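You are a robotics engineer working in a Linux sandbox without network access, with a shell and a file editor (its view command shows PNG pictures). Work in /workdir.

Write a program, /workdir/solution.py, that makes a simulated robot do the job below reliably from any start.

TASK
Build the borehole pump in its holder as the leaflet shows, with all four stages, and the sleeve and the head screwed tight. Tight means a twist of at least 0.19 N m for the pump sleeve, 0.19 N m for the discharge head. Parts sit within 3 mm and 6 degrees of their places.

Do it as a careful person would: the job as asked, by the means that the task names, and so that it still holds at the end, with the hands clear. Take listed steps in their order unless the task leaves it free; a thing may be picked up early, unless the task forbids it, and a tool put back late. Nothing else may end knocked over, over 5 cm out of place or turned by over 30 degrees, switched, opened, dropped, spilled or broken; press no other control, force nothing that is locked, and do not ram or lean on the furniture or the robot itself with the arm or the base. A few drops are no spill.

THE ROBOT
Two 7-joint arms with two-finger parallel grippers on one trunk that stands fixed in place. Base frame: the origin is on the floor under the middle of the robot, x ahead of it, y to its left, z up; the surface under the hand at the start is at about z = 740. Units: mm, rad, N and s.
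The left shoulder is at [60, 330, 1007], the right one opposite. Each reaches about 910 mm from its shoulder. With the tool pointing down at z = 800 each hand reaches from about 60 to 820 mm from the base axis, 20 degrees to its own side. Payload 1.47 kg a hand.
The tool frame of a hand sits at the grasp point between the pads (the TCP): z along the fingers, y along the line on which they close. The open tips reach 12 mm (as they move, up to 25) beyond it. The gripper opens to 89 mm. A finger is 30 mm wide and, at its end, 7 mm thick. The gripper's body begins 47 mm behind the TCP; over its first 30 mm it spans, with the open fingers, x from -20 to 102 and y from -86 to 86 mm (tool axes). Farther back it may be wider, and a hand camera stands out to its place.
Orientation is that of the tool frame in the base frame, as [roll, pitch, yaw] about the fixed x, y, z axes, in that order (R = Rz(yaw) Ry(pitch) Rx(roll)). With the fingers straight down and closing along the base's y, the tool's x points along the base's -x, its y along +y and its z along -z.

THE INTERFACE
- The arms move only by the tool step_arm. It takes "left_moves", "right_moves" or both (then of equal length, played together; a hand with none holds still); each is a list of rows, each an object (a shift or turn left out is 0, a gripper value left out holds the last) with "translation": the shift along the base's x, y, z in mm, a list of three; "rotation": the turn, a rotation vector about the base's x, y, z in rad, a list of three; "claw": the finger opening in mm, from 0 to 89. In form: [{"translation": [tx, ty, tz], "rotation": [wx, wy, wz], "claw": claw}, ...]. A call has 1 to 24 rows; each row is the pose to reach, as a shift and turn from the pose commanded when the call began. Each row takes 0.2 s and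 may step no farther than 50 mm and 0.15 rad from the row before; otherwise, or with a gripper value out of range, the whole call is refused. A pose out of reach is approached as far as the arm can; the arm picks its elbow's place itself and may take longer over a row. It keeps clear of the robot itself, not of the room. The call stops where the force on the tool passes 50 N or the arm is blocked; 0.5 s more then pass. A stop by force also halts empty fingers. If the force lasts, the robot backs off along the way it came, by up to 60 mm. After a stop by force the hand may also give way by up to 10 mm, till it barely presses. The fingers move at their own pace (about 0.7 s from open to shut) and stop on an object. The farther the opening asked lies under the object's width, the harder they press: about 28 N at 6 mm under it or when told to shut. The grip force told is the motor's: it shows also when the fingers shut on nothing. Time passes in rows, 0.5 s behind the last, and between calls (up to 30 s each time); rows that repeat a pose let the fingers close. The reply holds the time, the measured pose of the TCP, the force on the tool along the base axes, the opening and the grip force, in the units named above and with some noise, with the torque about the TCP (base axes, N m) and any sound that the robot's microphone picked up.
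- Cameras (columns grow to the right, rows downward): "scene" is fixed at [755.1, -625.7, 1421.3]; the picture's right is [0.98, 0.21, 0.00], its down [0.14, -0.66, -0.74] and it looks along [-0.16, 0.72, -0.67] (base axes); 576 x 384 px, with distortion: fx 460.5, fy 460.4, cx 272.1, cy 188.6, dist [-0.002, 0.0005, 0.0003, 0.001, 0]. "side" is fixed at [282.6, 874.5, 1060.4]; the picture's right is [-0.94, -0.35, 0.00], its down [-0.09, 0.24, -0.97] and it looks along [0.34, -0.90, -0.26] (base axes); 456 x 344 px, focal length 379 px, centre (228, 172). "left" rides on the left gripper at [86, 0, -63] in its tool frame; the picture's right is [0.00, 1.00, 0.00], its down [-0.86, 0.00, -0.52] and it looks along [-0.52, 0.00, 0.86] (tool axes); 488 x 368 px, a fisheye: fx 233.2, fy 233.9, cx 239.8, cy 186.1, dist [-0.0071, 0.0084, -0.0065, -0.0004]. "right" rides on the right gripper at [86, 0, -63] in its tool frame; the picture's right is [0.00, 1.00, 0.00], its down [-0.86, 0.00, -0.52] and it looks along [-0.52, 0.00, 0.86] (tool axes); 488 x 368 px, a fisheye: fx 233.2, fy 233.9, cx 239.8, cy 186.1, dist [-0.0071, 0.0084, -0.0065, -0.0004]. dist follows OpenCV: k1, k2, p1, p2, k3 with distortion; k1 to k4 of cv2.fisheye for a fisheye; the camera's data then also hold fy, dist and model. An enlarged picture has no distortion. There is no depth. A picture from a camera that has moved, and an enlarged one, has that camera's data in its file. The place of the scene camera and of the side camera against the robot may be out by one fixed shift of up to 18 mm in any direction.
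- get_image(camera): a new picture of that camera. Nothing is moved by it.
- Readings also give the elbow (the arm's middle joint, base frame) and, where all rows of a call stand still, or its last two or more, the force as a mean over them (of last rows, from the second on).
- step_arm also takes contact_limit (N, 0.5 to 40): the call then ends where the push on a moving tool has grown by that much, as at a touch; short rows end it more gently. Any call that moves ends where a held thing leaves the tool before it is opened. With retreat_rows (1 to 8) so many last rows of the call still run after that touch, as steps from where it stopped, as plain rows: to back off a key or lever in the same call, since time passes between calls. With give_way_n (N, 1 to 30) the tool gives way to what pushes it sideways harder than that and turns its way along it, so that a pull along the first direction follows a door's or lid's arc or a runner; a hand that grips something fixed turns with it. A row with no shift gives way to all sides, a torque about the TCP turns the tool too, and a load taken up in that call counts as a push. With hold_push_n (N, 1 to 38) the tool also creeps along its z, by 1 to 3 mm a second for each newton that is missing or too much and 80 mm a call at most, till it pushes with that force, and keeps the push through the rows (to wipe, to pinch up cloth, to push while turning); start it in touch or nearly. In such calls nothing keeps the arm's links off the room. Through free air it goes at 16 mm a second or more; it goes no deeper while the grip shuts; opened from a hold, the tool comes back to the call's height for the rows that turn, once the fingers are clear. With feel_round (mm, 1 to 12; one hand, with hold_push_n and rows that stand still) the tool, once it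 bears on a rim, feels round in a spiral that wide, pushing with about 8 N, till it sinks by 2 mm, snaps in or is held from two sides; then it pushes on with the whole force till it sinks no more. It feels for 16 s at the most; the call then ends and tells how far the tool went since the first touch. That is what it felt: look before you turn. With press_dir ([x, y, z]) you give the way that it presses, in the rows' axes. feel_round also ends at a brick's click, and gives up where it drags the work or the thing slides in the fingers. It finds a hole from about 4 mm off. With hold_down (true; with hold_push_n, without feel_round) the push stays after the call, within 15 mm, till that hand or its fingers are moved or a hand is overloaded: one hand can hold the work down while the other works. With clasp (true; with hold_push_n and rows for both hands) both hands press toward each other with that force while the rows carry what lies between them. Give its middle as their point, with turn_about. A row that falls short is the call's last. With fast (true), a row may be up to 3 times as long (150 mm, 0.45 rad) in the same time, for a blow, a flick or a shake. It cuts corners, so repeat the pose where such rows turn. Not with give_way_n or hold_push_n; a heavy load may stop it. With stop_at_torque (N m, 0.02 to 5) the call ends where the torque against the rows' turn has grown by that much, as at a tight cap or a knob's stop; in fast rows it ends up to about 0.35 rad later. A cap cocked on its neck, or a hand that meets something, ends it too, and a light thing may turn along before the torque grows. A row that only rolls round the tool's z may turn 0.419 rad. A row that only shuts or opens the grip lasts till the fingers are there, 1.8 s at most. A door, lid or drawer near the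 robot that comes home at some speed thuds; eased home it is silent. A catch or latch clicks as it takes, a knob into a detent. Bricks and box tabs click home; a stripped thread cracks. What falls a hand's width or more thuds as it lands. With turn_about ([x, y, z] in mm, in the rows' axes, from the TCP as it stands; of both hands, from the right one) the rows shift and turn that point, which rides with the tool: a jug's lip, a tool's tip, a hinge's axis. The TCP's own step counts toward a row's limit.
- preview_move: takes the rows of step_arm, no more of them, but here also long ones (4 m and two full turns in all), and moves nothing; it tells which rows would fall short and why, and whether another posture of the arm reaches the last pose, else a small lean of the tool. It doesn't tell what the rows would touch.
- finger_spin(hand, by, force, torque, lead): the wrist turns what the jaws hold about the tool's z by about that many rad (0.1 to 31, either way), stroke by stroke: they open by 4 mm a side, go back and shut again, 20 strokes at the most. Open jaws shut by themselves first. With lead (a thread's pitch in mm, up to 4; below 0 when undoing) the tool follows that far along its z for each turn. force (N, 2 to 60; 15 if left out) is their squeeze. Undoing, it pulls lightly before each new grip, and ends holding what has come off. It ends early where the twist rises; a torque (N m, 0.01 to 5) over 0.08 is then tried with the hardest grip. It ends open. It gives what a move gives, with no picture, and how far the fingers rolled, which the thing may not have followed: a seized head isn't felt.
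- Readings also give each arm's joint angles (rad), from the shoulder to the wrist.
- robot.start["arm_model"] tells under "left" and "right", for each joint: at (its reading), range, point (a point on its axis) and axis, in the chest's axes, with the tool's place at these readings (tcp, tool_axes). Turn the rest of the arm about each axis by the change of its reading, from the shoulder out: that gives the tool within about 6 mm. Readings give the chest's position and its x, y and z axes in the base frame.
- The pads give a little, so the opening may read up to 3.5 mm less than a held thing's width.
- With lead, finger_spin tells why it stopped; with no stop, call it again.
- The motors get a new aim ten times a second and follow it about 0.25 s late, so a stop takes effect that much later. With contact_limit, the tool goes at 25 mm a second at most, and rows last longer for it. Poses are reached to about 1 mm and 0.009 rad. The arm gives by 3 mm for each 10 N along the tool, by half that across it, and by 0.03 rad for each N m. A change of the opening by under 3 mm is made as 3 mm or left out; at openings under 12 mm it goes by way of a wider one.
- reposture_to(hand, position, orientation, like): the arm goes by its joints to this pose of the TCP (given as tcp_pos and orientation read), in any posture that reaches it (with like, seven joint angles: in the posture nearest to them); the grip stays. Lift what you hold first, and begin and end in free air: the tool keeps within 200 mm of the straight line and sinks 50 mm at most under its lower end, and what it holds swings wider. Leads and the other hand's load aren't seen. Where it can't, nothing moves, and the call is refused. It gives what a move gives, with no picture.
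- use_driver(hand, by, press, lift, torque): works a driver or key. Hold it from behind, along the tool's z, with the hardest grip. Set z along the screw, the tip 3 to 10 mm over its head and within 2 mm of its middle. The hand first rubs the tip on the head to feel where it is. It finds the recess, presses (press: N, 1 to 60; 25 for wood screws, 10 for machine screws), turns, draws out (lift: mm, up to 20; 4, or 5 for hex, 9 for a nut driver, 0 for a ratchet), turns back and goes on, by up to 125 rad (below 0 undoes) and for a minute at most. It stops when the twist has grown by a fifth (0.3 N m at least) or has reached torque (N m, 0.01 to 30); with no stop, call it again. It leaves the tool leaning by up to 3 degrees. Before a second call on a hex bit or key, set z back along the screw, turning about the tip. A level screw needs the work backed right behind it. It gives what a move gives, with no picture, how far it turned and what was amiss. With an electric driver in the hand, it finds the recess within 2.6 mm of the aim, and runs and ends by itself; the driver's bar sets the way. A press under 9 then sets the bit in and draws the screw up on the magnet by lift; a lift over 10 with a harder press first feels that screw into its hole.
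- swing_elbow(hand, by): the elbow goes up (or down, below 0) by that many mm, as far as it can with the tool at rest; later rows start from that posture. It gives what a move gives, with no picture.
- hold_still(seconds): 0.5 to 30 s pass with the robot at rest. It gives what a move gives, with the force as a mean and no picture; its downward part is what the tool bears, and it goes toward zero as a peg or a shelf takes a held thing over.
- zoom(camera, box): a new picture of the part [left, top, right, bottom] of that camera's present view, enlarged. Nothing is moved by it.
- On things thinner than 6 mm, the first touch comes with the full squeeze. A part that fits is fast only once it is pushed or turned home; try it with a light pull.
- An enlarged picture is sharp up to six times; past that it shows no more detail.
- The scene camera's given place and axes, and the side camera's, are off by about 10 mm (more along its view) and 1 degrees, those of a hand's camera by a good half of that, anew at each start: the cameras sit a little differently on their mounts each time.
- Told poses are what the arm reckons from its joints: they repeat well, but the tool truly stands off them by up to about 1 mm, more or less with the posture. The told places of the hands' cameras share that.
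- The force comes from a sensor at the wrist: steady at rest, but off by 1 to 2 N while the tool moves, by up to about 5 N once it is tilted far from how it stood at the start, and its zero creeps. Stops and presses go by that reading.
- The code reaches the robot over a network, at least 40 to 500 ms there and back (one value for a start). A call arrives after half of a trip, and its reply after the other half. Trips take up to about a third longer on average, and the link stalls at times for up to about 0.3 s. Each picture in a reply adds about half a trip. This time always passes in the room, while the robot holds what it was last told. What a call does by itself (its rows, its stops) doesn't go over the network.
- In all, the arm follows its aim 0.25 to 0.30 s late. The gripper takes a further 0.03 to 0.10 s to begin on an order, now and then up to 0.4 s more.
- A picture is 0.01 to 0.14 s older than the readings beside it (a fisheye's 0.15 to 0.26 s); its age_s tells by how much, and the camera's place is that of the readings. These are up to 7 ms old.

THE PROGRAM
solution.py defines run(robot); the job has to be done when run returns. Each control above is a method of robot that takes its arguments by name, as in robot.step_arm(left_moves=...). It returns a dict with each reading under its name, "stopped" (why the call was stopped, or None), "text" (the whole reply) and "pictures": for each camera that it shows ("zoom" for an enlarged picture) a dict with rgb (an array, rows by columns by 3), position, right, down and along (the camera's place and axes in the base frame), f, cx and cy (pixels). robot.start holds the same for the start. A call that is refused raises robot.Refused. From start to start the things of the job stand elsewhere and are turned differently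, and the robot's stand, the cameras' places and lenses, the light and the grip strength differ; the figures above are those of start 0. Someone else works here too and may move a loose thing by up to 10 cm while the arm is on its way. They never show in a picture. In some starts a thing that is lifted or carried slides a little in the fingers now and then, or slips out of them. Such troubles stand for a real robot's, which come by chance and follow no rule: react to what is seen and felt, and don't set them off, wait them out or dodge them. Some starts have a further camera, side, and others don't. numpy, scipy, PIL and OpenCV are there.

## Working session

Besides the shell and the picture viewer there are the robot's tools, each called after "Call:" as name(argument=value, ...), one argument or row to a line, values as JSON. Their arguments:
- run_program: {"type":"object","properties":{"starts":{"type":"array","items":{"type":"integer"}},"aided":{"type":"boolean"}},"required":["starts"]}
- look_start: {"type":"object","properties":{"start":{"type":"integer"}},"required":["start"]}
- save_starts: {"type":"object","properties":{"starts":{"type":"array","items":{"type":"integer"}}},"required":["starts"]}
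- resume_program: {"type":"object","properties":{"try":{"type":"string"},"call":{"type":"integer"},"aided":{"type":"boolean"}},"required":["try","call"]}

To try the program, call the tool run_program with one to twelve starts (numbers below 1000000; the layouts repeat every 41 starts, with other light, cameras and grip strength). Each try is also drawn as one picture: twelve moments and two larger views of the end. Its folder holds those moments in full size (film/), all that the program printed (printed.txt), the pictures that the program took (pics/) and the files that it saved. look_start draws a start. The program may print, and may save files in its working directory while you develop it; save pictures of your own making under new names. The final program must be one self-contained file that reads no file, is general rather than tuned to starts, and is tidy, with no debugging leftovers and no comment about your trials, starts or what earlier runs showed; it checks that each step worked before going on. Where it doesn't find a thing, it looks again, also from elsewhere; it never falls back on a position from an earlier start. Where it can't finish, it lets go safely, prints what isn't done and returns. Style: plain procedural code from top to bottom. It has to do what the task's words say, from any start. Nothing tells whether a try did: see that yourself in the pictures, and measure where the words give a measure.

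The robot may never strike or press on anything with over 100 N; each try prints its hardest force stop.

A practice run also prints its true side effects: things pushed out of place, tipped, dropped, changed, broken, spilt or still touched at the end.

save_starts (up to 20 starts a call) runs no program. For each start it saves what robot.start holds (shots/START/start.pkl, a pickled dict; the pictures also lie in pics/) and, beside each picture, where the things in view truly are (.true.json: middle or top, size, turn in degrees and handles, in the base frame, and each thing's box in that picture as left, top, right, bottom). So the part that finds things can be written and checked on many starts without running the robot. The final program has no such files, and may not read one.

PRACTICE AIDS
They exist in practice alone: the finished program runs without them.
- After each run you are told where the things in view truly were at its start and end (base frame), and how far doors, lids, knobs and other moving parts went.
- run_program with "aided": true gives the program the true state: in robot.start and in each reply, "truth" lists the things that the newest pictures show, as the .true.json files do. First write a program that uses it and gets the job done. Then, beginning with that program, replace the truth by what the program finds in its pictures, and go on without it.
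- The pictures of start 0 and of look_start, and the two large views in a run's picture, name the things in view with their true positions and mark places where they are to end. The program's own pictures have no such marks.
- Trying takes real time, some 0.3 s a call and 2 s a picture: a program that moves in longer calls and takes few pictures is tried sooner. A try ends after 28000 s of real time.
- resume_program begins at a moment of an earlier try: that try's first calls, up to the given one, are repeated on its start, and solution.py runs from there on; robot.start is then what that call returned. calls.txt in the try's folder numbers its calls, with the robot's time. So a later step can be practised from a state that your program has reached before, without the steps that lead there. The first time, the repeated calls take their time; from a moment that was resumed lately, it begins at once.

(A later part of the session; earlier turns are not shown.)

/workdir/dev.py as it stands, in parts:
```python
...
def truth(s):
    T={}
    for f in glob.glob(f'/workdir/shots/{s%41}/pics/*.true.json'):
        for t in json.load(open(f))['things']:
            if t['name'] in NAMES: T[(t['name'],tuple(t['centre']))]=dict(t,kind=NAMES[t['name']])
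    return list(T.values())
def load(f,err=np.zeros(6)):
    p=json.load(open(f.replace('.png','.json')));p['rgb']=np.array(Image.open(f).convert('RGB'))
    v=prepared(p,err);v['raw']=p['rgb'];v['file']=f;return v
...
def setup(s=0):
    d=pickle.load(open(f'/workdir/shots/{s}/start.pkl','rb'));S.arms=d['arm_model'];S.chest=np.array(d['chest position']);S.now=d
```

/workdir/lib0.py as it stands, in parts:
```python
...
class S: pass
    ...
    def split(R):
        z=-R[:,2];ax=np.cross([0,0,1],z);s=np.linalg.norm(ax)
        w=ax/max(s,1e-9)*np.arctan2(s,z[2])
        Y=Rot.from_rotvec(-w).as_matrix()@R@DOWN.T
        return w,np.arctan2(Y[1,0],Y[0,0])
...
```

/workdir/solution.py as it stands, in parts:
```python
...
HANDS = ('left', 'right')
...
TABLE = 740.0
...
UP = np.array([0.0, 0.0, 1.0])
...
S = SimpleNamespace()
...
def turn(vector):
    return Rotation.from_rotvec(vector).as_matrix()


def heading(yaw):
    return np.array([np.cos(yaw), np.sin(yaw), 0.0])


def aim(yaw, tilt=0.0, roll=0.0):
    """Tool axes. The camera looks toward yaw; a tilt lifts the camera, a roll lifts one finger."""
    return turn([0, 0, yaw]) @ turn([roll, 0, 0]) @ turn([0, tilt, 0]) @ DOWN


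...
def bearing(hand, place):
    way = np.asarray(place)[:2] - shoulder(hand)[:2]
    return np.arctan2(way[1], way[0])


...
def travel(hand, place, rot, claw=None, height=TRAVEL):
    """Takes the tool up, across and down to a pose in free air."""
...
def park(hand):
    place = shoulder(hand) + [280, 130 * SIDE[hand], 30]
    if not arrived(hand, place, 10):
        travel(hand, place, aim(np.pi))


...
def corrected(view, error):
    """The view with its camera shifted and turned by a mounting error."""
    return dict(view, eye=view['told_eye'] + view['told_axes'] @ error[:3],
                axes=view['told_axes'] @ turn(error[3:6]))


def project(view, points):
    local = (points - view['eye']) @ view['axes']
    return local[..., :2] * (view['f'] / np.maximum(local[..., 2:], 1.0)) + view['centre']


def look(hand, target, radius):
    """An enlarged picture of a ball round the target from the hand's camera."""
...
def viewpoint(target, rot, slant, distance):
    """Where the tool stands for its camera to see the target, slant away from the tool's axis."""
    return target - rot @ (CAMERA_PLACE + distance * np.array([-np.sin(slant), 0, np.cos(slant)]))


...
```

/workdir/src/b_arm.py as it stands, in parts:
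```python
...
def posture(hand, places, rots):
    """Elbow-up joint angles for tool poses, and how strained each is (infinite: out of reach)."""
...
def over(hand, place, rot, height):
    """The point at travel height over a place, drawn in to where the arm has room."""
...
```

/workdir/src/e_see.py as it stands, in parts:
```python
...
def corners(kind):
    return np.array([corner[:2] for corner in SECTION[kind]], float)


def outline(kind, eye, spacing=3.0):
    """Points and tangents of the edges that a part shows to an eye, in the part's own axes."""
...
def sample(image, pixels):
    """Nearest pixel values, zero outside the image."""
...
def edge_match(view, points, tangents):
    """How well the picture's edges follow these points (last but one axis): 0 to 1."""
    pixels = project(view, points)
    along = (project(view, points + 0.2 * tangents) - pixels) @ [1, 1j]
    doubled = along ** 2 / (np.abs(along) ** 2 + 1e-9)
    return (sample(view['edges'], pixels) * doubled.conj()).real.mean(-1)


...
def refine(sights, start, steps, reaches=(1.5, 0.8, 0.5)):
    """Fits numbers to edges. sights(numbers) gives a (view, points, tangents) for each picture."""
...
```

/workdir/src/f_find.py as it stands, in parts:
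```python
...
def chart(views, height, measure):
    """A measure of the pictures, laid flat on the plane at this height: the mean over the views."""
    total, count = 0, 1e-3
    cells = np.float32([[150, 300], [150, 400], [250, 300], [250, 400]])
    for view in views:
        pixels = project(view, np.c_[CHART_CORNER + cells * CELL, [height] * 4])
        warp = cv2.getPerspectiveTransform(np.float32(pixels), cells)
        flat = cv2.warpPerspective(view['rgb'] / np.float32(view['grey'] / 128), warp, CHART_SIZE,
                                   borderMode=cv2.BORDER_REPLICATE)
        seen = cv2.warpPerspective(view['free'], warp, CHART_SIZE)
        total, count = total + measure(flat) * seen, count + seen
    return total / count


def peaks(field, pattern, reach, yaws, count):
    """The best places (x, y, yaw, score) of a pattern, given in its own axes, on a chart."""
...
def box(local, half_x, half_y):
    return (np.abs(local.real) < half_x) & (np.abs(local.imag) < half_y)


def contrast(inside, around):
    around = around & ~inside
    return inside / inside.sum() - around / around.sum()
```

View /workdir/tmp/a.png

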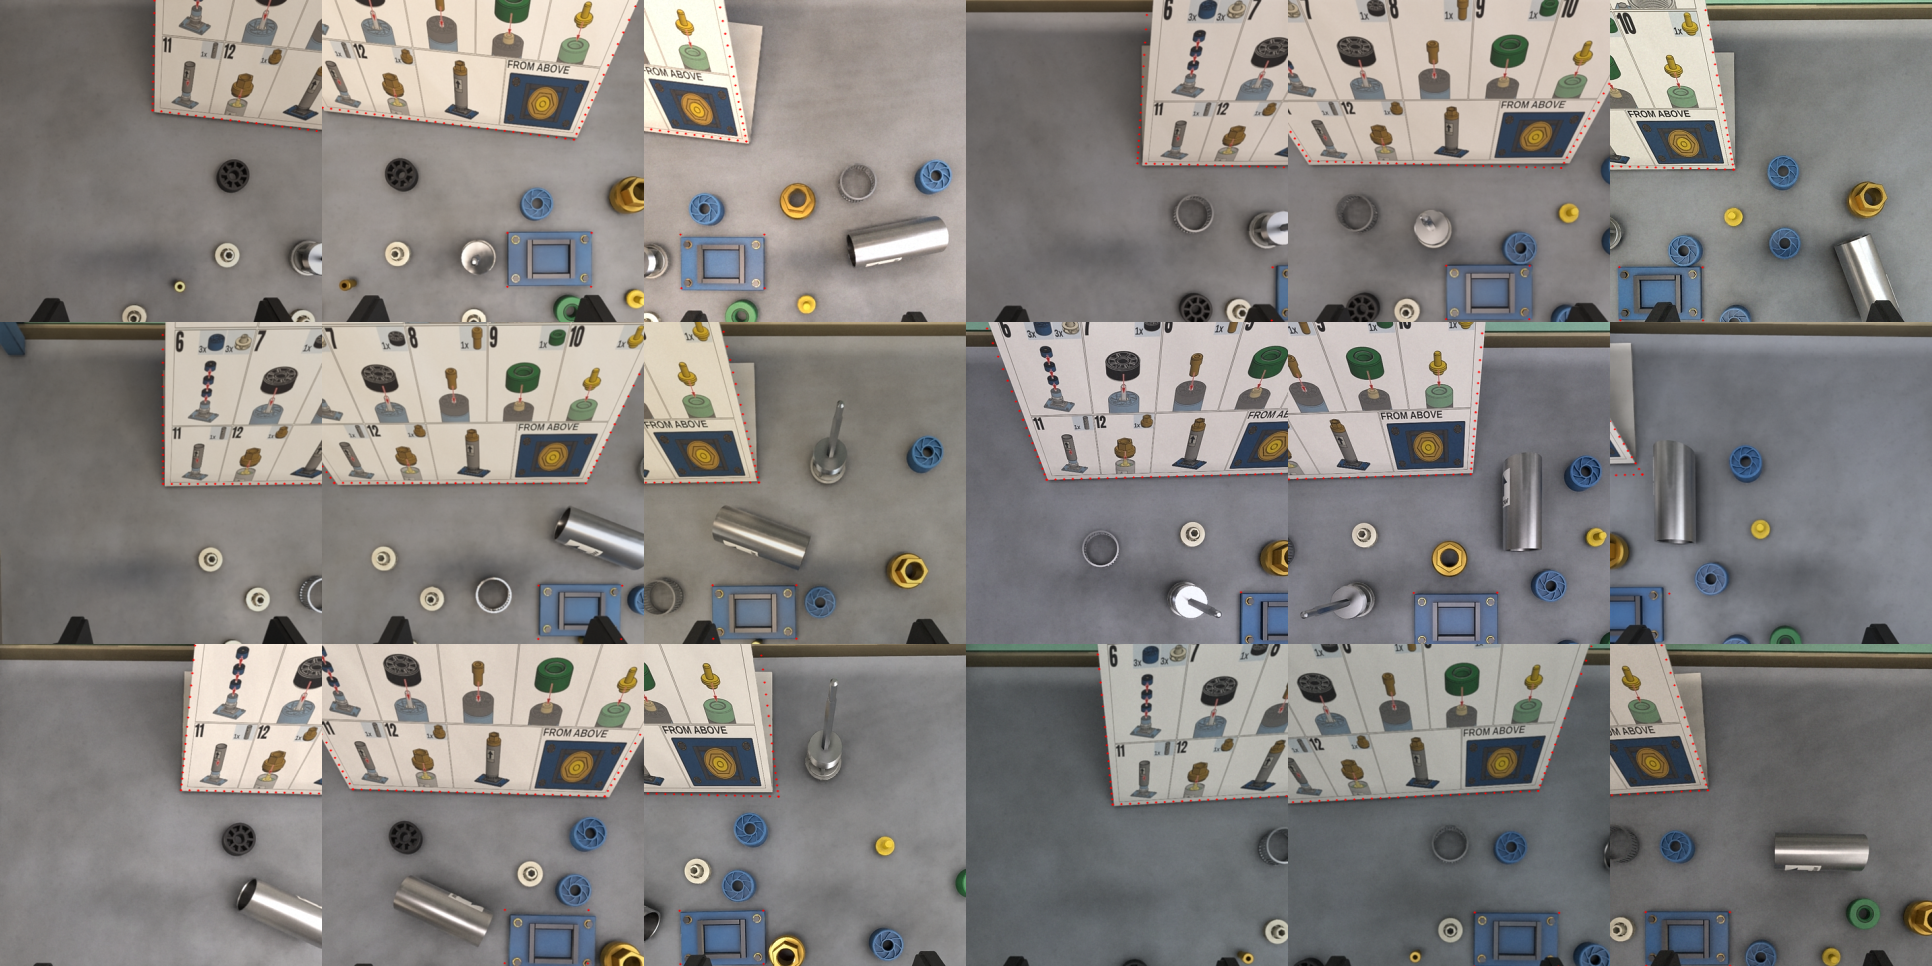

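```bash
cd /workdir; cat >> src/f_find.py <<'E'


def find_leaflet(views):
    """The middle of the leaflet's lower edge and its axes."""
    light = chart(views, TABLE + 5, lambda rgb: np.clip(np.log(rgb.mean(2) / 128 + 1e-3), -0.2, 0.3))
    x, y, yaw, _ = peaks(light, lambda at: contrast(box(at - 6, 6, 210), box(at, 12, 230)), 240,
                         np.arange(-0.5, 0.51, 0.025), 1)[0]
    return SimpleNamespace(place=np.array([x, y, TABLE]), rot=turn([0, 0, yaw]))


def find_holder(views):
    blue = chart(views, TABLE + 8, lambda rgb: np.clip(np.log((rgb[..., 2] + 9) / (rgb[..., 0] + 9)), 0, 0.3))

    def plate(at):
        return contrast(box(at, 45, 70) & ~(box(at, 32, 39) & ~box(at, 22, 29)), box(at, 53, 78))
    x, y, yaw, score = peaks(blue, plate, 100, np.arange(-1.6, 1.6, 0.05), 1)[0]
    return SimpleNamespace(place=np.array([x, y, TABLE]), rot=turn([0, 0, yaw])) if score > 0.06 else None


def holder_edges(eye):
    """The far edges of the holder's plate and frame, in its own axes."""
    points, tangents = [], []
    for half, height in (((45.0, 70.0), 7.3), ((31.5, 38.6), 15.6)):
        for axis, sign in ((0, 1), (0, -1), (1, 1), (1, -1)):
            if sign * eye[axis] < half[axis] - 4:
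                along = np.eye(3)[1 - axis]
                middle = sign * half[axis] * np.eye(3)[axis] + height * UP
                points += [middle + along * half[1 - axis] * share for share in np.linspace(-0.9, 0.9, 20)]
                tangents += [along] * 20
    return np.array(points), np.array(tangents)


def shifts(reach, step):
    span = np.arange(-reach, reach + step / 2, step)
    return np.array([(x, y, 0.0) for x in span for y in span])


def fit_mount(views, holder):
    """The camera's mounting error and the holder's pose that fit views of the holder."""
    edges = [holder_edges((view['eye'] - holder.place) @ holder.rot) for view in views]

    def sights(numbers):
        rot = turn([0, 0, numbers[8]]) @ holder.rot
        place = holder.place + [*numbers[6:8], 0]
        return [(corrected(view, numbers), points @ rot.T + place, tangents @ rot.T)
                for view, (points, tangents) in zip(views, edges)]
    steps, offsets, seen = np.array([4, 4, 4, 0.015, 0.015, 0.015, 10, 10, 0.05]), shifts(24, 1), []
    for view, points, tangents in sights(np.zeros(9)):
        soft = dict(view, edges=cv2.GaussianBlur(view['edges'].real, (0, 0), 2)
                    + 1j * cv2.GaussianBlur(view['edges'].imag, (0, 0), 2))
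        seen.append(project(view, points + offsets[edge_match(soft, points + offsets[:, None], tangents).argmax()]))
    rough = least_squares(lambda change: np.concatenate(
        [(project(view, points) - pixels).ravel() for (view, points, _), pixels in zip(sights(change * steps), seen)]
        + [10 * change]), np.zeros(9), loss='soft_l1', f_scale=3).x
    numbers = refine(sights, rough * steps, steps, (3, 2, 1.2, 0.8, 0.5))
    placed = SimpleNamespace(place=holder.place + [*numbers[6:8], 0], rot=turn([0, 0, numbers[8]]) @ holder.rot)
    return numbers[:6], placed, min(edge_match(*sight) for sight in sights(numbers))
E
cat > src/m_survey.py <<'E'


def survey(hand):
    views = []
    for y, columns in zip((440, 190) if hand == 'left' else (-320, -60), ((0, 1), (1, 0))):
        for far in columns:
            target, rot = np.array([460 + 275 * far, y, TABLE]), aim(np.pi, 0.52 * far)
            travel(hand, viewpoint(target, rot, 0.28, 390), rot)
            views.append(look(hand, target, 215))
    return views


def calibrate(hand, holder):
    target, out = holder.place + 8 * UP, bearing(hand, holder.place)
    views = []
    for yaw, slant, distance in ((1.7, 0.55, 305), (np.pi, 0.05, 250), (np.pi, 0.5, 420), (-1.7, 0.55, 305)):
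        rot = turn(0.3 * heading(out - np.pi / 2)) @ aim(out + yaw)
        travel(hand, viewpoint(target, rot, slant, distance), rot, height=TABLE + 200)
        views.append(look(hand, target, 105))
    return fit_mount(views, holder)


def run(robot):
    S.robot, S.now, S.arms = robot, robot.start, robot.start['arm_model']
    S.chest = np.array(robot.start['chest position'])
    S.mount = {hand: np.zeros(6) for hand in HANDS}
    park('right')
    views = survey('left')
    park('left')
    views += survey('right')
    holder = find_holder(views)
    for hand in HANDS[::-1]:
        m, h, q = calibrate(hand, holder)
        print(hand, m.round(3), h.place.round(1), round(h.rot[1, 0], 3), round(q, 2))
        park(hand)
E
cat > mk.sh <<'E'
#!/bin/bash
cd /workdir; cat src/[a-l]_*.py src/${1:-z_main.py} > solution.py; python3 -m pyflakes solution.py 2>/dev/null || python3 -m py_compile solution.py; wc -l solution.py
E
chmod +x mk.sh; ./mk.sh m_survey.py
```

```text
469 solution.py
```

Call:
run_program(
  starts=[44,45,46,47,48,49],
)

```text
start 44: the program ran to its end; ended at 71 s after 44 calls; force stops 0; side effects: none; picture: runs/026_start44/film.png
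truly, at the start (base frame, mm): inlet body middle [498.0, 360.0, 813.0], turned 167.0 degrees; inlet screen middle [643.0, 252.0, 752.0], turned 135.0 degrees; stage impeller middle [524.0, 251.0, 749.0], turned -144.0 degrees; stage diffuser middle [498.0, 92.0, 750.0], turned 159.0 degrees; stage impeller middle [576.0, 367.0, 749.0], turned -98.0 degrees; stage diffuser middle [711.0, -137.0, 750.0], turned 145.0 degrees; stage impeller middle [282.0, 317.0, 749.0], turned -149.0 degrees; stage diffuser middle [471.0, -207.0, 750.0], turned -16.0 degrees; stage impeller middle [416.0, 91.0, 749.0], turned 100.0 degrees; stage diffuser middle [534.0, -129.0, 750.0], turned 18.0 degrees; bearing spider middle [721.0, 344.0, 748.0], turned 87.0 degrees; flanged shaft bush middle [683.0, 542.0, 752.0], turned 142.0 degrees; valve seat middle [579.0, -238.0, 749.0], turned -95.0 degrees; valve poppet middle [530.0, -45.0, 754.0], turned -80.0 degrees; pump sleeve middle [656.0, 23.0, 769.0], turned -27.0 degrees; discharge head middle [774.0, -38.0, 762.0], turned 167.0 degrees
truly, at the end (base frame, mm): inlet body middle [498.0, 360.0, 813.0], turned 167.0 degrees; inlet screen middle [643.0, 252.0, 752.0], turned 135.0 degrees; stage impeller middle [524.0, 251.0, 749.0], turned -144.0 degrees; stage diffuser middle [498.0, 92.0, 750.0], turned 159.0 degrees; stage impeller middle [576.0, 367.0, 749.0], turned -98.0 degrees; stage diffuser middle [711.0, -137.0, 750.0], turned 145.0 degrees; stage impeller middle [282.0, 317.0, 749.0], turned -149.0 degrees; stage diffuser middle [471.0, -207.0, 750.0], turned -16.0 degrees; stage impeller middle [416.0, 91.0, 749.0], turned 100.0 degrees; stage diffuser middle [534.0, -129.0, 750.0], turned 18.0 degrees;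 bearing spider middle [721.0, 344.0, 748.0], turned 87.0 degrees; flanged shaft bush middle [683.0, 542.0, 752.0], turned 142.0 degrees; valve seat middle [579.0, -238.0, 749.0], turned -95.0 degrees; valve poppet middle [530.0, -45.0, 754.0], turned -80.0 degrees; pump sleeve middle [656.0, 23.0, 769.0], turned -27.0 degrees; discharge head middle [774.0, -38.0, 762.0], turned 167.0 degrees
right [-9.800e-01  1.189e+00  4.704e+00 -8.000e-03  6.000e-03  3.000e-03] [570.8 128.7 740. ] -0.002 0.87
left [ 1.843 -1.663  3.918  0.005  0.007 -0.007] [570.1 129.9 740. ] -0.002 0.84

start 45: the program crashed; ended at 38 s after 28 calls; force stops 0; side effects: none; picture: runs/026_start45/film.png
truly, at the start (base frame, mm): inlet body middle [714.0, 321.0, 813.0], turned -107.0 degrees; inlet screen middle [766.0, 477.0, 752.0], turned 84.0 degrees; stage impeller middle [491.0, 75.0, 749.0], turned 27.0 degrees; stage diffuser middle [670.0, -186.0, 750.0], turned -20.0 degrees; stage impeller middle [790.0, 224.0, 749.0], turned -118.0 degrees; stage diffuser middle [587.0, 65.0, 750.0], turned -102.0 degrees; stage impeller middle [560.0, 147.0, 749.0], turned 11.0 degrees; stage diffuser middle [650.0, -316.0, 750.0], turned -3.0 degrees; stage impeller middle [609.0, 446.0, 749.0], turned 123.0 degrees; stage diffuser middle [733.0, -343.0, 750.0], turned -87.0 degrees; bearing spider middle [517.0, 283.0, 748.0], turned 81.0 degrees; flanged shaft bush middle [681.0, 162.0, 752.0], turned -136.0 degrees; valve seat middle [509.0, -221.0, 749.0], turned 101.0 degrees; valve poppet middle [780.0, -201.0, 754.0], turned -171.0 degrees; pump sleeve middle [857.0, -86.0, 769.0], turned -6.0 degrees; discharge head middle [787.0, 91.0, 762.0], turned 110.0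 degrees
truly, at the end (base frame, mm): inlet body middle [714.0, 321.0, 813.0], turned -107.0 degrees; inlet screen middle [766.0, 477.0, 752.0], turned 84.0 degrees; stage impeller middle [491.0, 75.0, 749.0], turned 27.0 degrees; stage diffuser middle [670.0, -186.0, 750.0], turned -20.0 degrees; stage impeller middle [790.0, 224.0, 749.0], turned -118.0 degrees; stage diffuser middle [587.0, 65.0, 750.0], turned -102.0 degrees; stage impeller middle [560.0, 147.0, 749.0], turned 11.0 degrees; stage diffuser middle [650.0, -316.0, 750.0], turned -3.0 degrees; stage impeller middle [609.0, 446.0, 749.0], turned 123.0 degrees; stage diffuser middle [733.0, -343.0, 750.0], turned -87.0 degrees; bearing spider middle [517.0, 283.0, 748.0], turned 81.0 degrees; flanged shaft bush middle [681.0, 162.0, 752.0], turned -136.0 degrees; valve seat middle [509.0, -221.0, 749.0], turned 101.0 degrees; valve poppet middle [780.0, -201.0, 754.0], turned -171.0 degrees; pump sleeve middle [857.0, -86.0, 769.0], turned -6.0 degrees; discharge head middle [787.0, 91.0, 762.0], turned 110.0 degrees
Traceback (most recent call last):
  File "solution.py", line 467, in run
    m, h, q = calibrate(hand, holder)
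              ~~~~~~~~~^^^^^^^^^^^^^^
  File "solution.py", line 452, in calibrate
    travel(hand, viewpoint(target, rot, slant, distance), rot, height=TABLE + 200)
    ~~~~~~^^^^^^^^^^^^^^^^^^^^^^^^^^^^^^^^^^^^^^^^^^^^^^^^^^^^^^^^^^^^^^^^^^^^^^^^
  File "solution.py", line 155, in travel
    raise Trouble(f'the {hand} hand does not reach its aim')
<run_path>.Trouble: the right hand does not reach its aim

start 46: the program ran to its end; ended at 53 s after 43 calls; force stops 0; side effects: none; picture: runs/026_start46/film.png
truly, at the start (base frame, mm): inlet body middle [668.0, 62.0, 813.0], turned -139.0 degrees; inlet screen middle [502.0, 511.0, 752.0], turned 36.0 degrees; stage impeller middle [729.0, 185.0, 749.0], turned 95.0 degrees; stage diffuser middle [829.0, -43.0, 750.0], turned -157.0 degrees; stage impeller middle [696.0, 314.0, 749.0], turned 91.0 degrees; stage diffuser middle [760.0, 69.0, 750.0], turned 180.0 degrees; stage impeller middle [498.0, 253.0, 749.0], turned 18.0 degrees; stage diffuser middle [496.0, 7.0, 750.0], turned -119.0 degrees; stage impeller middle [646.0, 453.0, 749.0], turned 87.0 degrees; stage diffuser middle [466.0, 173.0, 750.0], turned 174.0 degrees; bearing spider middle [492.0, 375.0, 748.0], turned 120.0 degrees; flanged shaft bush middle [577.0, 290.0, 752.0], turned 177.0 degrees; valve seat middle [410.0, -71.0, 749.0], turned 64.0 degrees; valve poppet middle [639.0, -28.0, 754.0], turned -116.0 degrees; pump sleeve middle [678.0, -172.0, 769.0], turned 85.0 degrees; discharge head middle [518.0, -217.0, 762.0], turned -7.0 degrees
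truly, at the end (base frame, mm): inlet body middle [668.0, 62.0, 813.0], turned -139.0 degrees; inlet screen middle [502.0, 511.0, 752.0], turned 36.0 degrees; stage impeller middle [729.0, 185.0, 749.0], turned 95.0 degrees; stage diffuser middle [829.0, -43.0, 750.0], turned -157.0 degrees; stage impeller middle [696.0, 314.0, 749.0], turned 91.0 degrees; stage diffuser middle [760.0, 69.0, 750.0], turned 180.0 degrees; stage impeller middle [498.0, 253.0, 749.0], turned 18.0 degrees; stage diffuser middle [496.0, 7.0, 750.0], turned -119.0 degrees; stage impeller middle [646.0, 453.0, 749.0], turned 87.0 degrees; stage diffuser middle [466.0, 173.0, 750.0], turned 174.0 degrees; bearing spider middle [492.0, 375.0, 748.0], turned 120.0 degrees; flanged shaft bush middle [577.0, 290.0, 752.0], turned 177.0 degrees; valve seat middle [410.0, -71.0, 749.0], turned 64.0 degrees; valve poppet middle [639.0, -28.0, 754.0], turned -116.0 degrees; pump sleeve middle [678.0, -172.0, 769.0], turned 85.0 degrees; discharge head middle [518.0, -217.0, 762.0], turned -7.0 degrees
right [-2.574e+00  5.407e+00 -8.006e+00 -5.000e-03 -3.000e-03  0.000e+00] [569.2 127.8 740. ] -0.005 0.86
left [-2.948e+00  2.742e+00 -3.540e-01  1.500e-02  1.000e-03 -1.100e-02] [571.5 128.9 740. ] 0.007 0.86

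start 47: the program ran to its end; ended at 54 s after 43 calls; force stops 0; side effects: none; picture: runs/026_start47/film.png
truly, at the start (base frame, mm): inlet body middle [467.0, 274.0, 813.0], turned 158.0 degrees; inlet screen middle [419.0, 171.0, 752.0], turned 151.0 degrees; stage impeller middle [644.0, 352.0, 749.0], turned -152.0 degrees; stage diffuser middle [464.0, -137.0, 750.0], turned 63.0 degrees; stage impeller middle [520.0, 461.0, 749.0], turned -80.0 degrees; stage diffuser middle [500.0, -43.0, 750.0], turned 46.0 degrees; stage impeller middle [367.0, 82.0, 749.0], turned 163.0 degrees; stage diffuser middle [456.0, -247.0, 750.0], turned -143.0 degrees; stage impeller middle [652.0, 126.0, 749.0], turned 64.0 degrees; stage diffuser middle [542.0, -198.0, 750.0], turned -98.0 degrees; bearing spider middle [612.0, 249.0, 748.0], turned 117.0 degrees; flanged shaft bush middle [543.0, 286.0, 752.0], turned -10.0 degrees; valve seat middle [628.0, -272.0, 749.0], turned 91.0 degrees; valve poppet middle [405.0, -57.0, 754.0], turned -18.0 degrees; pump sleeve middle [663.0, 14.0, 769.0], turned 124.0 degrees; discharge head middle [791.0, -85.0, 762.0], turned 140.0 degrees
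truly, at the end (base frame, mm): inlet body middle [467.0, 274.0, 813.0], turned 158.0 degrees; inlet screen middle [419.0, 171.0, 752.0], turned 151.0 degrees; stage impeller middle [644.0, 352.0, 749.0], turned -152.0 degrees; stage diffuser middle [464.0, -137.0, 750.0], turned 63.0 degrees; stage impeller middle [520.0, 461.0, 749.0], turned -80.0 degrees; stage diffuser middle [500.0, -43.0, 750.0], turned 46.0 degrees; stage impeller middle [367.0, 82.0, 749.0], turned 163.0 degrees; stage diffuser middle [456.0, -247.0, 750.0], turned -143.0 degrees; stage impeller middle [652.0, 126.0, 749.0], turned 64.0 degrees; stage diffuser middle [542.0, -198.0, 750.0], turned -98.0 degrees; bearing spider middle [612.0, 249.0, 748.0], turned 117.0 degrees; flanged shaft bush middle [543.0, 286.0, 752.0], turned -10.0 degrees; valve seat middle [628.0, -272.0, 749.0], turned 91.0 degrees; valve poppet middle [405.0, -57.0, 754.0], turned -18.0 degrees; pump sleeve middle [663.0, 14.0, 769.0], turned 124.0 degrees; discharge head middle [791.0, -85.0, 762.0], turned 140.0 degrees
right [ 3.995e+00  5.247e+00  4.001e+00 -3.000e-03 -6.000e-03  9.000e-03] [569.7  77.9 740. ] -0.001 0.89
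left [ 5.071e+00  3.331e+00  2.335e+00 -2.000e-03  0.000e+00 -6.000e-03] [570.9  79.7 740. ] 0.004 0.86

start 48: the program ran to its end; ended at 55 s after 42 calls; force stops 0; side effects: none; picture: runs/026_start48/film.png
truly, at the start (base frame, mm): inlet body middle [595.0, 365.0, 813.0], turned 167.0 degrees; inlet screen middle [552.0, 86.0, 752.0], turned 63.0 degrees; stage impeller middle [489.0, -6.0, 749.0], turned 40.0 degrees; stage diffuser middle [733.0, -50.0, 750.0], turned 179.0 degrees; stage impeller middle [611.0, 254.0, 749.0], turned 91.0 degrees; stage diffuser middle [645.0, -146.0, 750.0], turned 178.0 degrees; stage impeller middle [384.0, 173.0, 749.0], turned -30.0 degrees; stage diffuser middle [686.0, 109.0, 750.0], turned -58.0 degrees; stage impeller middle [474.0, 178.0, 749.0], turned -27.0 degrees; stage diffuser middle [802.0, -200.0, 750.0], turned 132.0 degrees; bearing spider middle [469.0, 330.0, 748.0], turned -139.0 degrees; flanged shaft bush middle [394.0, 43.0, 752.0], turned 123.0 degrees; valve seat middle [726.0, -371.0, 749.0], turned 169.0 degrees; valve poppet middle [465.0, -393.0, 754.0], turned -82.0 degrees; pump sleeve middle [487.0, -236.0, 769.0], turned -84.0 degrees; discharge head middle [626.0, -241.0, 762.0], turned 76.0 degrees
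truly, at the end (base frame, mm): inlet body middle [595.0, 365.0, 813.0], turned 167.0 degrees; inlet screen middle [552.0, 86.0, 752.0], turned 63.0 degrees; stage impeller middle [489.0, -6.0, 749.0], turned 40.0 degrees; stage diffuser middle [733.0, -50.0, 750.0], turned 179.0 degrees; stage impeller middle [611.0, 254.0, 749.0], turned 91.0 degrees; stage diffuser middle [645.0, -146.0, 750.0], turned 178.0 degrees; stage impeller middle [384.0, 173.0, 749.0], turned -30.0 degrees; stage diffuser middle [686.0, 109.0, 750.0], turned -58.0 degrees; stage impeller middle [474.0, 178.0, 749.0], turned -27.0 degrees; stage diffuser middle [802.0, -200.0, 750.0], turned 132.0 degrees; bearing spider middle [469.0, 330.0, 748.0], turned -139.0 degrees; flanged shaft bush middle [394.0, 43.0, 752.0], turned 123.0 degrees; valve seat middle [726.0, -371.0, 749.0], turned 169.0 degrees; valve poppet middle [465.0, -393.0, 754.0], turned -82.0 degrees; pump sleeve middle [487.0, -236.0, 769.0], turned -84.0 degrees; discharge head middle [626.0, -241.0, 762.0], turned 76.0 degrees
right [-2.590e-01 -4.597e+00 -2.223e+00 -4.000e-03  1.300e-02  1.500e-02] [571.1 -18.6 740. ] -0.009 0.87
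left [-5.267 -0.138 -1.455  0.006  0.006  0.008] [570.  -20.3 740. ] -0.001 0.85

start 49: the program ran to its end; ended at 59 s after 43 calls; force stops 0; side effects: none; picture: runs/026_start49/film.png
truly, at the start (base frame, mm): inlet body middle [529.0, 144.0, 813.0], turned 98.0 degrees; inlet screen middle [651.0, 55.0, 752.0], turned -171.0 degrees; stage impeller middle [464.0, -88.0, 749.0], turned 118.0 degrees; stage diffuser middle [729.0, 29.0, 750.0], turned 171.0 degrees; stage impeller middle [497.0, 55.0, 749.0], turned 59.0 degrees; stage diffuser middle [413.0, -284.0, 750.0], turned 31.0 degrees; stage impeller middle [709.0, 314.0, 749.0], turned 123.0 degrees; stage diffuser middle [847.0, -160.0, 750.0], turned -71.0 degrees; stage impeller middle [588.0, 281.0, 749.0], turned -121.0 degrees; stage diffuser middle [586.0, -316.0, 750.0], turned 172.0 degrees; bearing spider middle [731.0, 167.0, 748.0], turned -27.0 degrees; flanged shaft bush middle [481.0, 285.0, 752.0], turned 78.0 degrees; valve seat middle [703.0, -295.0, 749.0], turned -91.0 degrees; valve poppet middle [445.0, -213.0, 754.0], turned -71.0 degrees; pump sleeve middle [561.0, -190.0, 769.0], turned -175.0 degrees; discharge head middle [700.0, -95.0, 762.0], turned -137.0 degrees
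truly, at the end (base frame, mm): inlet body middle [529.0, 144.0, 813.0], turned 98.0 degrees; inlet screen middle [651.0, 55.0, 752.0], turned -171.0 degrees; stage impeller middle [464.0, -88.0, 749.0], turned 118.0 degrees; stage diffuser middle [729.0, 29.0, 750.0], turned 171.0 degrees; stage impeller middle [497.0, 55.0, 749.0], turned 59.0 degrees; stage diffuser middle [413.0, -284.0, 750.0], turned 31.0 degrees; stage impeller middle [709.0, 314.0, 749.0], turned 123.0 degrees; stage diffuser middle [847.0, -160.0, 750.0], turned -71.0 degrees; stage impeller middle [588.0, 281.0, 749.0], turned -121.0 degrees; stage diffuser middle [586.0, -316.0, 750.0], turned 172.0 degrees; bearing spider middle [731.0, 167.0, 748.0], turned -27.0 degrees; flanged shaft bush middle [481.0, 285.0, 752.0], turned 78.0 degrees; valve seat middle [703.0, -295.0, 749.0], turned -91.0 degrees; valve poppet middle [445.0, -213.0, 754.0], turned -71.0 degrees; pump sleeve middle [561.0, -190.0, 769.0], turned -175.0 degrees; discharge head middle [700.0, -95.0, 762.0], turned -137.0 degrees
right [ 6.397e+00 -4.180e-01 -3.791e+00  9.000e-03  6.000e-03 -6.000e-03] [570.8 -20.5 740. ] 0.004 0.85
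left [ 1.3440e+00 -6.5360e+00 -1.0062e+01 -4.0000e-03  2.0000e-03 -1.1000e-02] [571.3 -20.8 740. ] 0.006 0.88
```

```bash
cd /workdir; tail -6 runs/026_start45/calls.txt; cat > t3.py <<'E'
from dev import *
setup(4)
V=[load(f) for f in sorted(glob.glob(f'runs/026_start45/pics/*zoom.png'))[:8]]
h=find_holder(V);print(h.place)
for hp in (h.place,np.array([570,180,740]),np.array([620,80,740])):
  for hand in HANDS:
    target,out=hp+8*UP,bearing(hand,hp)
    for yaw, slant, distance in ((1.7, 0.55, 305), (np.pi, 0.05, 250), (np.pi, 0.5, 420), (-1.7, 0.55, 305)):
        rot = turn(0.3 * heading(out - np.pi / 2)) @ aim(out + yaw)
        p=viewpoint(target, rot, slant, distance);j,s=posture(hand,p,rot);print(hand,p,j[0],s, over(hand,p,rot,940))
E
python3 t3.py
```

```text
23 32.0 s reposture_to
24 33.1 s step_arm
25 33.3 s zoom
26 34.5 s step_arm
27 36.1 s reposture_to
28 37.8 s step_arm
[672.  80. 740.]
left [598.94  31.19 939.02] [ 0.52  0.31  0.    1.82 -0.06  0.71 -1.28] [0.] [598.94  31.19 940.  ]
left [555.91 127.4  904.63] [ 0.39  0.11  0.    2.2  -0.    0.53  0.  ] [0.] [555.91 127.4  940.  ]
left [ 690.42   72.48 1074.03] [ 0.39  0.5   0.    1.15 -0.    1.19  0.  ] [0.] [ 675.03   78.76 1074.03]
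left [653.99 166.   939.02] [0.26 0.31 0.   1.82 0.06 0.71 1.28] [0.] [653.99 166.   940.  ]
right [671.67  -7.86 939.02] [0.48 0.57 0.   1.43 0.05 0.84 1.3 ] [0.] [647.54 -20.58 940.  ]
right [567.83  10.2  904.63] [0.59 0.34 0.   1.89 0.   0.61 0.  ] [0.] [567.83  10.2  940.  ]
right [ 688.53   91.08 1074.03] [0.59 1.02 0.   0.3  0.   1.51 0.  ] [inf] [ 611.88   39.71 1074.03]
right [590.61 113.1  939.02] [ 0.7   0.57  0.    1.43 -0.05  0.84 -1.3 ] [0.] [569.68  95.62 940.  ]
left [502.28 124.02 939.02] [ 0.45 -0.09  0.    2.33 -0.08  0.61 -1.22] [0.] [502.28 124.02 940.  ]
left [449.7  215.36 904.63] [ 0.29 -0.31  0.    2.65 -0.    0.5   0.  ] [0.01] [449.7  215.36 940.  ]
left [ 589.09  174.39 1074.03] [ 0.29  0.01  0.    1.82 -0.    1.01  0.  ] [0.] [ 589.09  174.39 1074.03]
left [543.34 263.72 939.02] [ 0.12 -0.09  0.    2.33  0.08  0.61  1.22] [0.] [543.34 263.72 940.  ]
right [586.71  93.74 939.02] [0.67 0.51 0.   1.52 0.05 0.81 1.3 ] [0.] [577.37  86.22 940.  ]
right [481.34  91.33 904.63] [0.79 0.29 0.   1.96 0.   0.59 0.  ] [0.] [481.34  91.33 940.  ]
right [ 584.07  194.07 1074.03] [0.79 0.89 0.   0.53 0.   1.42 0.  ] [inf] [ 529.7   139.7  1074.03]
right [483.74 196.69 939.02] [ 0.9   0.51  0.    1.52 -0.05  0.81 -1.3 ] [0.] [476.22 187.35 940.  ]
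left [545.41  33.56 939.02] [ 0.56  0.16  0.    2.02 -0.07  0.66 -1.26] [0.] [545.41  33.56 940.  ]
left [505.49 131.1  904.63] [ 0.42 -0.03  0.    2.38 -0.    0.5   0.  ] [0.] [505.49 131.1  940.  ]
left [ 638.17   71.89 1074.03] [ 0.42  0.3   0.    1.45 -0.    1.09  0.  ] [0.] [ 638.17   71.89 1074.03]
left [604.75 166.53 939.02] [0.28 0.16 0.   2.02 0.07 0.66 1.26] [0.] [604.75 166.53 940.  ]
right [623.33  -7.8  939.02] [0.51 0.42 0.   1.66 0.05 0.76 1.29] [0.] [623.33  -7.8  940.  ]
right [518.83   5.91 904.63] [0.63 0.21 0.   2.07 0.   0.56 0.  ] [0.] [518.83   5.91 940.  ]
right [ 636.06   91.76 1074.03] [0.63 0.7  0.   0.83 0.   1.31 0.  ] [0.47] [ 595.98   62.41 1074.03]
right [537.3  109.68 939.02] [ 0.75  0.42  0.    1.66 -0.05  0.76 -1.29] [0.] [537.3  109.68 940.  ]
```

```bash
cd /workdir; sed -i 's/((1.7, 0.55, 305), (np.pi, 0.05, 250), (np.pi, 0.5, 420), (-1.7, 0.55, 305))/((1.7, 0.55, 305), (np.pi, 0.55, 300), (np.pi, 0.05, 400), (-1.7, 0.55, 305))/' src/m_survey.py
cat >> dev.py <<'E'
def surveys():
    """(start, views) with calibrated cameras where the run has calibration pictures"""
    out=[]
    for d in sorted(glob.glob('/workdir/runs/02[56]_start*')):
        s=int(d.split('start')[-1]);fs=sorted(glob.glob(d+'/pics/*zoom.png'));V=[load(f) for f in fs]
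        if len(fs)>=16:
            c=d+'/mount.npy'
            if not os.path.exists(c):
                h=find_holder(V[:8]);np.save(c,[fit_mount(V[12:16],h)[0],fit_mount(V[8:12],h)[0]])
            m=np.load(c);V=[corrected(v,m[i//4]) for i,v in enumerate(V[:8])]
        out.append((s,V[:8],len(fs)>=16))
    return out
E
cat > t4.py <<'E'
from dev import *
SW={'body':(15,46),'screen':(27.5,24),'impeller':(16,9.4),'diffuser':(17,17),'spider':(16,12),'bush':(6.8,24),'seat':(20,18),'poppet':(9,12.3),'head':(25,24)}
st={k:[] for k in SW}
for s,V,cal in surveys():
    for t in truth(s):
        k=t['kind']
        if k=='sleeve':continue
        p=np.array([*t['centre'][:2],740.])
        for v in V:
            P,T=outline(k,v['eye']-p)
            if sample(v['free'],project(v,P+p)).min()<1: continue
            o=shifts(3,1) if cal else shifts(13,1)
            m=edge_match(v,P+p+o[:,None],T);q=p+o[m.argmax()]
            a=np.linspace(0,6.28,24);ring=lambda r,z:q+np.c_[r*np.cos(a),r*np.sin(a),a*0+z]
            c=np.median(sample(v['rgb'],project(v,ring(*SW[k]))),0)
            g=np.median(sample(v['rgb'],project(v,ring(corners(k)[:,0].max()+14,0))),0)
            l=np.log((c+5)/(v['grey']+5));
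            st[k].append([m.max(),l[0]-l[1],l[2]-l[1],np.log((c[1]+5)/(g[1]+5)),np.linalg.norm(o[m.argmax()]) if cal else 0])
for k,v in st.items():
    v=np.array(v);print(k,len(v));print(np.percentile(v,[0,5,50,95,100],axis=0).T.tolist().__class__ and ' | '.join(' '.join('%.2f'%x for x in r) for r in np.percentile(v,[0,5,50,95,100],axis=0).T))
E
time python3 t4.py
```

```text
body 20
0.66 0.67 0.73 0.84 0.85 | -0.05 -0.04 0.01 0.03 0.03 | -0.06 -0.05 -0.02 0.04 0.05 | -0.27 -0.21 0.27 0.75 0.78 | 0.00 0.00 0.00 3.61 3.61
screen 23
0.64 0.64 0.81 0.95 0.96 | -0.04 -0.03 0.01 0.02 0.03 | -0.04 -0.04 -0.02 0.03 0.04 | -0.24 -0.22 0.23 0.65 0.70 | 0.00 0.00 0.00 2.90 3.16
impeller 109
0.70 0.77 0.82 0.95 0.98 | -0.03 -0.01 0.04 0.05 0.06 | -0.14 -0.13 -0.12 -0.08 -0.05 | 0.42 0.44 0.48 0.55 0.58 | 0.00 0.00 0.00 3.16 4.24
diffuser 98
0.73 0.75 0.80 0.84 0.89 | -0.45 -0.40 -0.28 -0.16 -0.13 | 0.15 0.19 0.27 0.32 0.34 | -0.32 -0.30 -0.19 -0.05 -0.04 | 0.00 0.00 0.00 3.02 3.61
spider 25
0.68 0.69 0.78 0.82 0.83 | 0.00 0.01 0.03 0.07 0.08 | -0.06 -0.06 -0.02 -0.00 0.02 | -2.05 -1.71 -1.05 -0.86 -0.71 | 0.00 0.00 0.00 2.07 3.00
bush 30
0.40 0.59 0.83 0.92 0.94 | -0.06 -0.01 0.18 0.23 0.24 | -0.74 -0.67 -0.58 -0.19 -0.04 | -0.31 -0.24 0.37 0.61 0.66 | 0.00 0.00 0.00 3.01 3.16
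seat 26
0.82 0.83 0.86 0.90 0.92 | -0.64 -0.60 -0.50 -0.35 -0.33 | -0.46 -0.45 -0.39 -0.34 -0.34 | 0.06 0.07 0.14 0.23 0.24 | 0.00 0.00 0.00 2.93 3.61
poppet 27
0.32 0.75 0.84 0.93 0.95 | 0.13 0.14 0.16 0.17 0.17 | -1.24 -1.16 -1.00 -0.85 -0.19 | -0.79 0.21 0.27 0.30 0.30 | 0.00 0.00 0.00 3.61 4.24
head 20
0.74 0.76 0.86 0.89 0.90 | 0.03 0.09 0.23 0.26 0.27 | -0.87 -0.87 -0.72 -0.37 -0.19 | -0.35 -0.33 0.12 0.54 0.56 | 0.00 0.00 0.00 3.64 4.24
real	0m17.857s
user	0m16.684s
sys	0m1.526s
```

```bash
cd /workdir; cat >> src/d_shape.py <<'E'

# How the parts are told apart: a rim that shows from above and a ring on the top (radius, height),
# and the ranges of that ring's red, blue and brightness against the table (logarithms).
LOOKS = {
    'body': ((24.5, 46), (15, 46), (-0.06, 0.05), (-0.07, 0.07), (-0.4, 0.9)),
    'screen': ((27.5, 24), (27.5, 24), (-0.06, 0.05), (-0.07, 0.07), (-0.4, 0.9)),
    'impeller': ((19.9, 9), (16, 9.4), (-0.04, 0.07), (-0.16, -0.04), (0.3, 0.8)),
    'diffuser': ((24.8, 19), (17, 17), (-0.5, -0.12), (0.13, 0.4), (-0.5, 0.1)),
    'spider': ((24.8, 15), (16, 12), (-0.05, 0.1), (-0.1, 0.05), (-2.5, -0.6)),
    'bush': ((8.7, 23), (6.8, 24), (-0.05, 0.28), (-0.8, -0.1), (-0.5, 0.8)),
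    'seat': ((25, 17), (20, 18), (-0.7, -0.28), (-0.55, -0.28), (-0.2, 0.4)),
    'poppet': ((15, 10), (9, 12.3), (0.08, 0.22), (-1.3, -0.7), (0.0, 0.5)),
    'head': ((28.5, 22), (25, 24), (0.05, 0.32), (-1.0, -0.25), (-0.6, 0.7)),
}
ORDER = ['body', 'screen'] + ['impeller', 'diffuser'] * 4 + ['spider', 'bush', 'seat', 'poppet', 'sleeve', 'head']
E
cat >> src/f_find.py <<'E'


def ring(radius, height):
    angles = np.linspace(0, 2 * np.pi, 24, endpoint=False)
    return np.c_[radius * np.cos(angles), radius * np.sin(angles), [height] * 24]


def edges_of(part, view):
    """The outline that a part shows in a view, in the base frame."""
    points, tangents = outline(part.kind, (view['eye'] - part.place) @ part.rot)
    return points @ part.rot.T + part.place, tangents @ part.rot.T


def likeness(part, view, reach):
    """How like the part the picture is near its place (None: out of view), and the best shift."""
    points, tangents = edges_of(part, view)
    if sample(view['free'], project(view, points)).mean() < 0.9:
        return None
    offsets = shifts(reach, 1.0)
    matches = edge_match(view, points + offsets[:, None], tangents)
    score, place = matches.max(), part.place + offsets[matches.argmax()]
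    if part.kind in LOOKS:
        top, around = (np.median(sample(view['rgb'], project(view, place + ring(*at))), 0) + 5
                       for at in (LOOKS[part.kind][1], (corners(part.kind)[:, 0].max() + 14, 0)))
        red, green, blue = np.log(top / (view['grey'] + 5))
        colour = [red - green, blue - green, np.log(top[1] / around[1])]
        score -= np.abs(colour - np.clip(colour, *np.transpose(LOOKS[part.kind][2:]))) @ [2, 2, 0.5]
    return score, offsets[matches.argmax()]


def lying_sleeve(middle, yaw):
    """The sleeve on its side, its axis toward yaw."""
    return SimpleNamespace(kind='sleeve', place=np.array([*middle[:2], TABLE + 29]) - 68 * heading(yaw),
                           rot=turn([0, 0, yaw]) @ turn([0, np.pi / 2, 0]))


def candidates(views, kind):
    if kind == 'sleeve':
        found = peaks(chart(views, TABLE + 45, edge_field),
                      lambda at: contrast(box(at, 68, 26), box(at, 80, 26)) + box(at, 68, 26) / 1770,
                      100, np.arange(-1.6, 1.6, 0.05), 3)
        return [lying_sleeve((x, y), yaw + change) for x, y, yaw, _ in found for change in (-0.06, 0, 0.06)]
    radius, height = LOOKS[kind][0]
    found = peaks(chart(views, TABLE + height, edge_field),
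                  lambda at: np.exp(-((np.abs(at) - radius) / 2) ** 2 + 2j * np.angle(at) + 1j * np.pi),
                  34, [0], 20)
    return [SimpleNamespace(kind=kind, place=np.array([x, y, TABLE]), rot=np.eye(3)) for x, y, _, _ in found]


def gap(part, points):
    """How far points are from the part's outer hull."""
    local = (points - part.place) @ part.rot
    far, section = np.hypot(local[..., 0], local[..., 1]), corners(part.kind)
    blocks = [(section[section[:, 1] >= top, 0].max(), top) for top in set(section[:, 1])]
    return np.min([np.hypot(np.maximum(far - radius, 0), local[..., 2] - np.clip(local[..., 2], 0, top))
                   for radius, top in blocks], 0)


def middle_of(part):
    return part.place + part.rot[:, 2] * (68 if part.kind == 'sleeve' else 8)


def find_parts(views, wanted):
    """The parts that the views show, of each kind as many as are wanted at the most."""
    top = np.array([np.sin(0.5), 0, np.cos(0.5)]) * 297
    sheet = np.array([[0, -210, 0], [0, 210, 0], top + [0, 210, 0], top - [0, 210, 0]])
    for view in views:
        corners_ = sheet @ S.leaflet.rot.T + S.leaflet.place + 5 * UP
        if ((corners_ - view['eye']) @ view['axes'][:, 2]).min() > 10:
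            cv2.fillConvexPoly(view['free'], np.int32(project(view, corners_)), 0)
    rated, parts = [], []
    for kind in set(wanted):
        for part in candidates(views, kind):
            if box(((middle_of(part) - S.holder.place) @ S.holder.rot)[:2] @ [1, 1j], 45, 70):
                continue
            near = [view for view in views if sample(view['free'], project(view, middle_of(part)[None]))[0]]
            results = [likeness(part, view, 10 if kind == 'sleeve' else 3) for view in near]
            results = [result for result in results if result]
            if results:
                scores = [score for score, _ in results]
                part.place = part.place + results[np.argmax(scores)][1]
                part.score = (max(scores) + np.mean(scores)) / 2
                rated.append(part)
    for part in sorted(rated, key=lambda part: 0.2 * (part.kind == 'bush') - part.score):
        apart = all(gap(other, middle_of(part)) > 4 and gap(part, middle_of(other)) > 4 for other in parts)
        if part.score > 0.3 and apart and sum(p.kind == part.kind for p in parts) < wanted.count(part.kind):
            parts.append(part)
    S.rated = rated
    return parts
E
cat > t5.py <<'E'
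from dev import *
import time
for s,V,cal in surveys():
    if not cal and len(sys.argv)<2: continue
    t0=time.time();S.leaflet=find_leaflet(V);S.holder=find_holder(V)
    P=find_parts(V,ORDER);T=truth(s);out=[];bad=[]
    for t in T:
        c=[p for p in P if p.kind==t['kind'] and np.linalg.norm(middle_of(p)[:2]-t['centre'][:2])<14]
        if c: out.append((t['kind'],c[0].score,np.linalg.norm(middle_of(c[0])[:2]-t['centre'][:2])))
        else: bad.append(t['kind'])
    F=[(p.score,p.kind) for p in S.rated if not any(p.kind==t['kind'] and np.linalg.norm(middle_of(p)[:2]-t['centre'][:2])<30 for t in T)]
    free=[(p.score,p.kind) for p in S.rated if all(gap(o,middle_of(p))>4 for o in P)]
    print(s,cal,'missing',bad,'low',[(k,round(a,2)) for k,a,e in sorted(out,key=lambda x:x[1])[:3]],'err %.1f'%max(o[2] for o in out),'false',[(k,round(a,2)) for a,k in sorted(F)[::-1][:4]],'free',[(k,round(a,2)) for a,k in sorted(free)[::-1][:2]],'%.0fs'%(time.time()-t0))
E
python3 t5.py 1 | sed 's/np.float64//g; s/np.float32//g'
```

```text
12 False missing [] low [('sleeve', (0.66)), ('screen', (0.69)), ('spider', (0.71))] err 6.3 false [('bush', (0.83)), ('bush', (0.79)), ('screen', (0.69)), ('bush', (0.67))] free [('screen', (0.16)), ('screen', (0.14))] 9s
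15 False missing ['screen', 'spider'] low [('sleeve', (0.65)), ('impeller', (0.68)), ('impeller', (0.71))] err 12.0 false [('bush', (0.72)), ('screen', (0.72)), ('bush', (0.68)), ('screen', (0.67))] free [('screen', (0.64)), ('screen', (0.63))] 9s
16 False missing [] low [('sleeve', (0.61)), ('body', (0.71)), ('bush', (0.76))] err 8.6 false [('body', (0.82)), ('screen', (0.71)), ('screen', (0.68)), ('screen', (0.66))] free [('spider', (0.2)), ('sleeve', (0.17))] 9s
20 False missing [] low [('sleeve', (0.38)), ('diffuser', (0.5)), ('impeller', (0.54))] err 13.4 false [('screen', (0.74)), ('body', (0.72)), ('bush', (0.7)), ('bush', (0.7))] free [('screen', (0.19)), ('sleeve', (0.13))] 9s
27 False missing [] low [('sleeve', (0.5)), ('impeller', (0.66)), ('impeller', (0.66))] err 10.3 false [('screen', (0.82)), ('bush', (0.75)), ('screen', (0.74)), ('bush', (0.69))] free [('screen', (0.17)), ('impeller', (0.11))] 9s
31 False missing [] low [('poppet', (0.48)), ('sleeve', (0.64)), ('screen', (0.69))] err 7.0 false [('bush', (0.81)), ('screen', (0.72)), ('screen', (0.71)), ('bush', (0.67))] free [('sleeve', (0.29)), ('sleeve', (0.28))] 9s
44 True missing [] low [('body', (0.68)), ('sleeve', (0.7)), ('spider', (0.72))] err 2.0 false [('bush', (0.76)), ('bush', (0.72)), ('screen', (0.63)), ('body', (0.62))] free [('spider', (-0.17)), ('diffuser', (-0.43))] 9s
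45 False missing [] low [('sleeve', (0.6)), ('screen', (0.66)), ('body', (0.67))] err 8.9 false [('bush', (0.85)), ('screen', (0.72)), ('screen', (0.69)), ('screen', (0.67))] free [('spider', (0.16)), ('screen', (0.15))] 9s
46 True missing [] low [('sleeve', (0.6)), ('diffuser', (0.76)), ('body', (0.76))] err 4.2 false [('bush', (0.87)), ('body', (0.73)), ('bush', (0.73)), ('bush', (0.67))] free [('sleeve', (0.13)), ('sleeve', (0.13))] 9s
47 True missing [] low [('sleeve', (0.68)), ('head', (0.76)), ('diffuser', (0.77))] err 3.6 false [('bush', (0.77)), ('bush', (0.72)), ('bush', (0.7)), ('screen', (0.67))] free [('sleeve', (0.33)), ('sleeve', (0.32))] 9s
48 True missing [] low [('sleeve', (0.61)), ('body', (0.77)), ('diffuser', (0.79))] err 3.6 false [('bush', (0.73)), ('screen', (0.7)), ('screen', (0.65)), ('bush', (0.64))] free [('bush', (0.17)), ('screen', (0.14))] 9s
49 True missing [] low [('sleeve', (0.71)), ('spider', (0.77)), ('body', (0.79))] err 3.6 false [('screen', (0.76)), ('screen', (0.73)), ('bush', (0.71)), ('bush', (0.67))] free [('sleeve', (0.31)), ('sleeve', (0.29))] 10s
```

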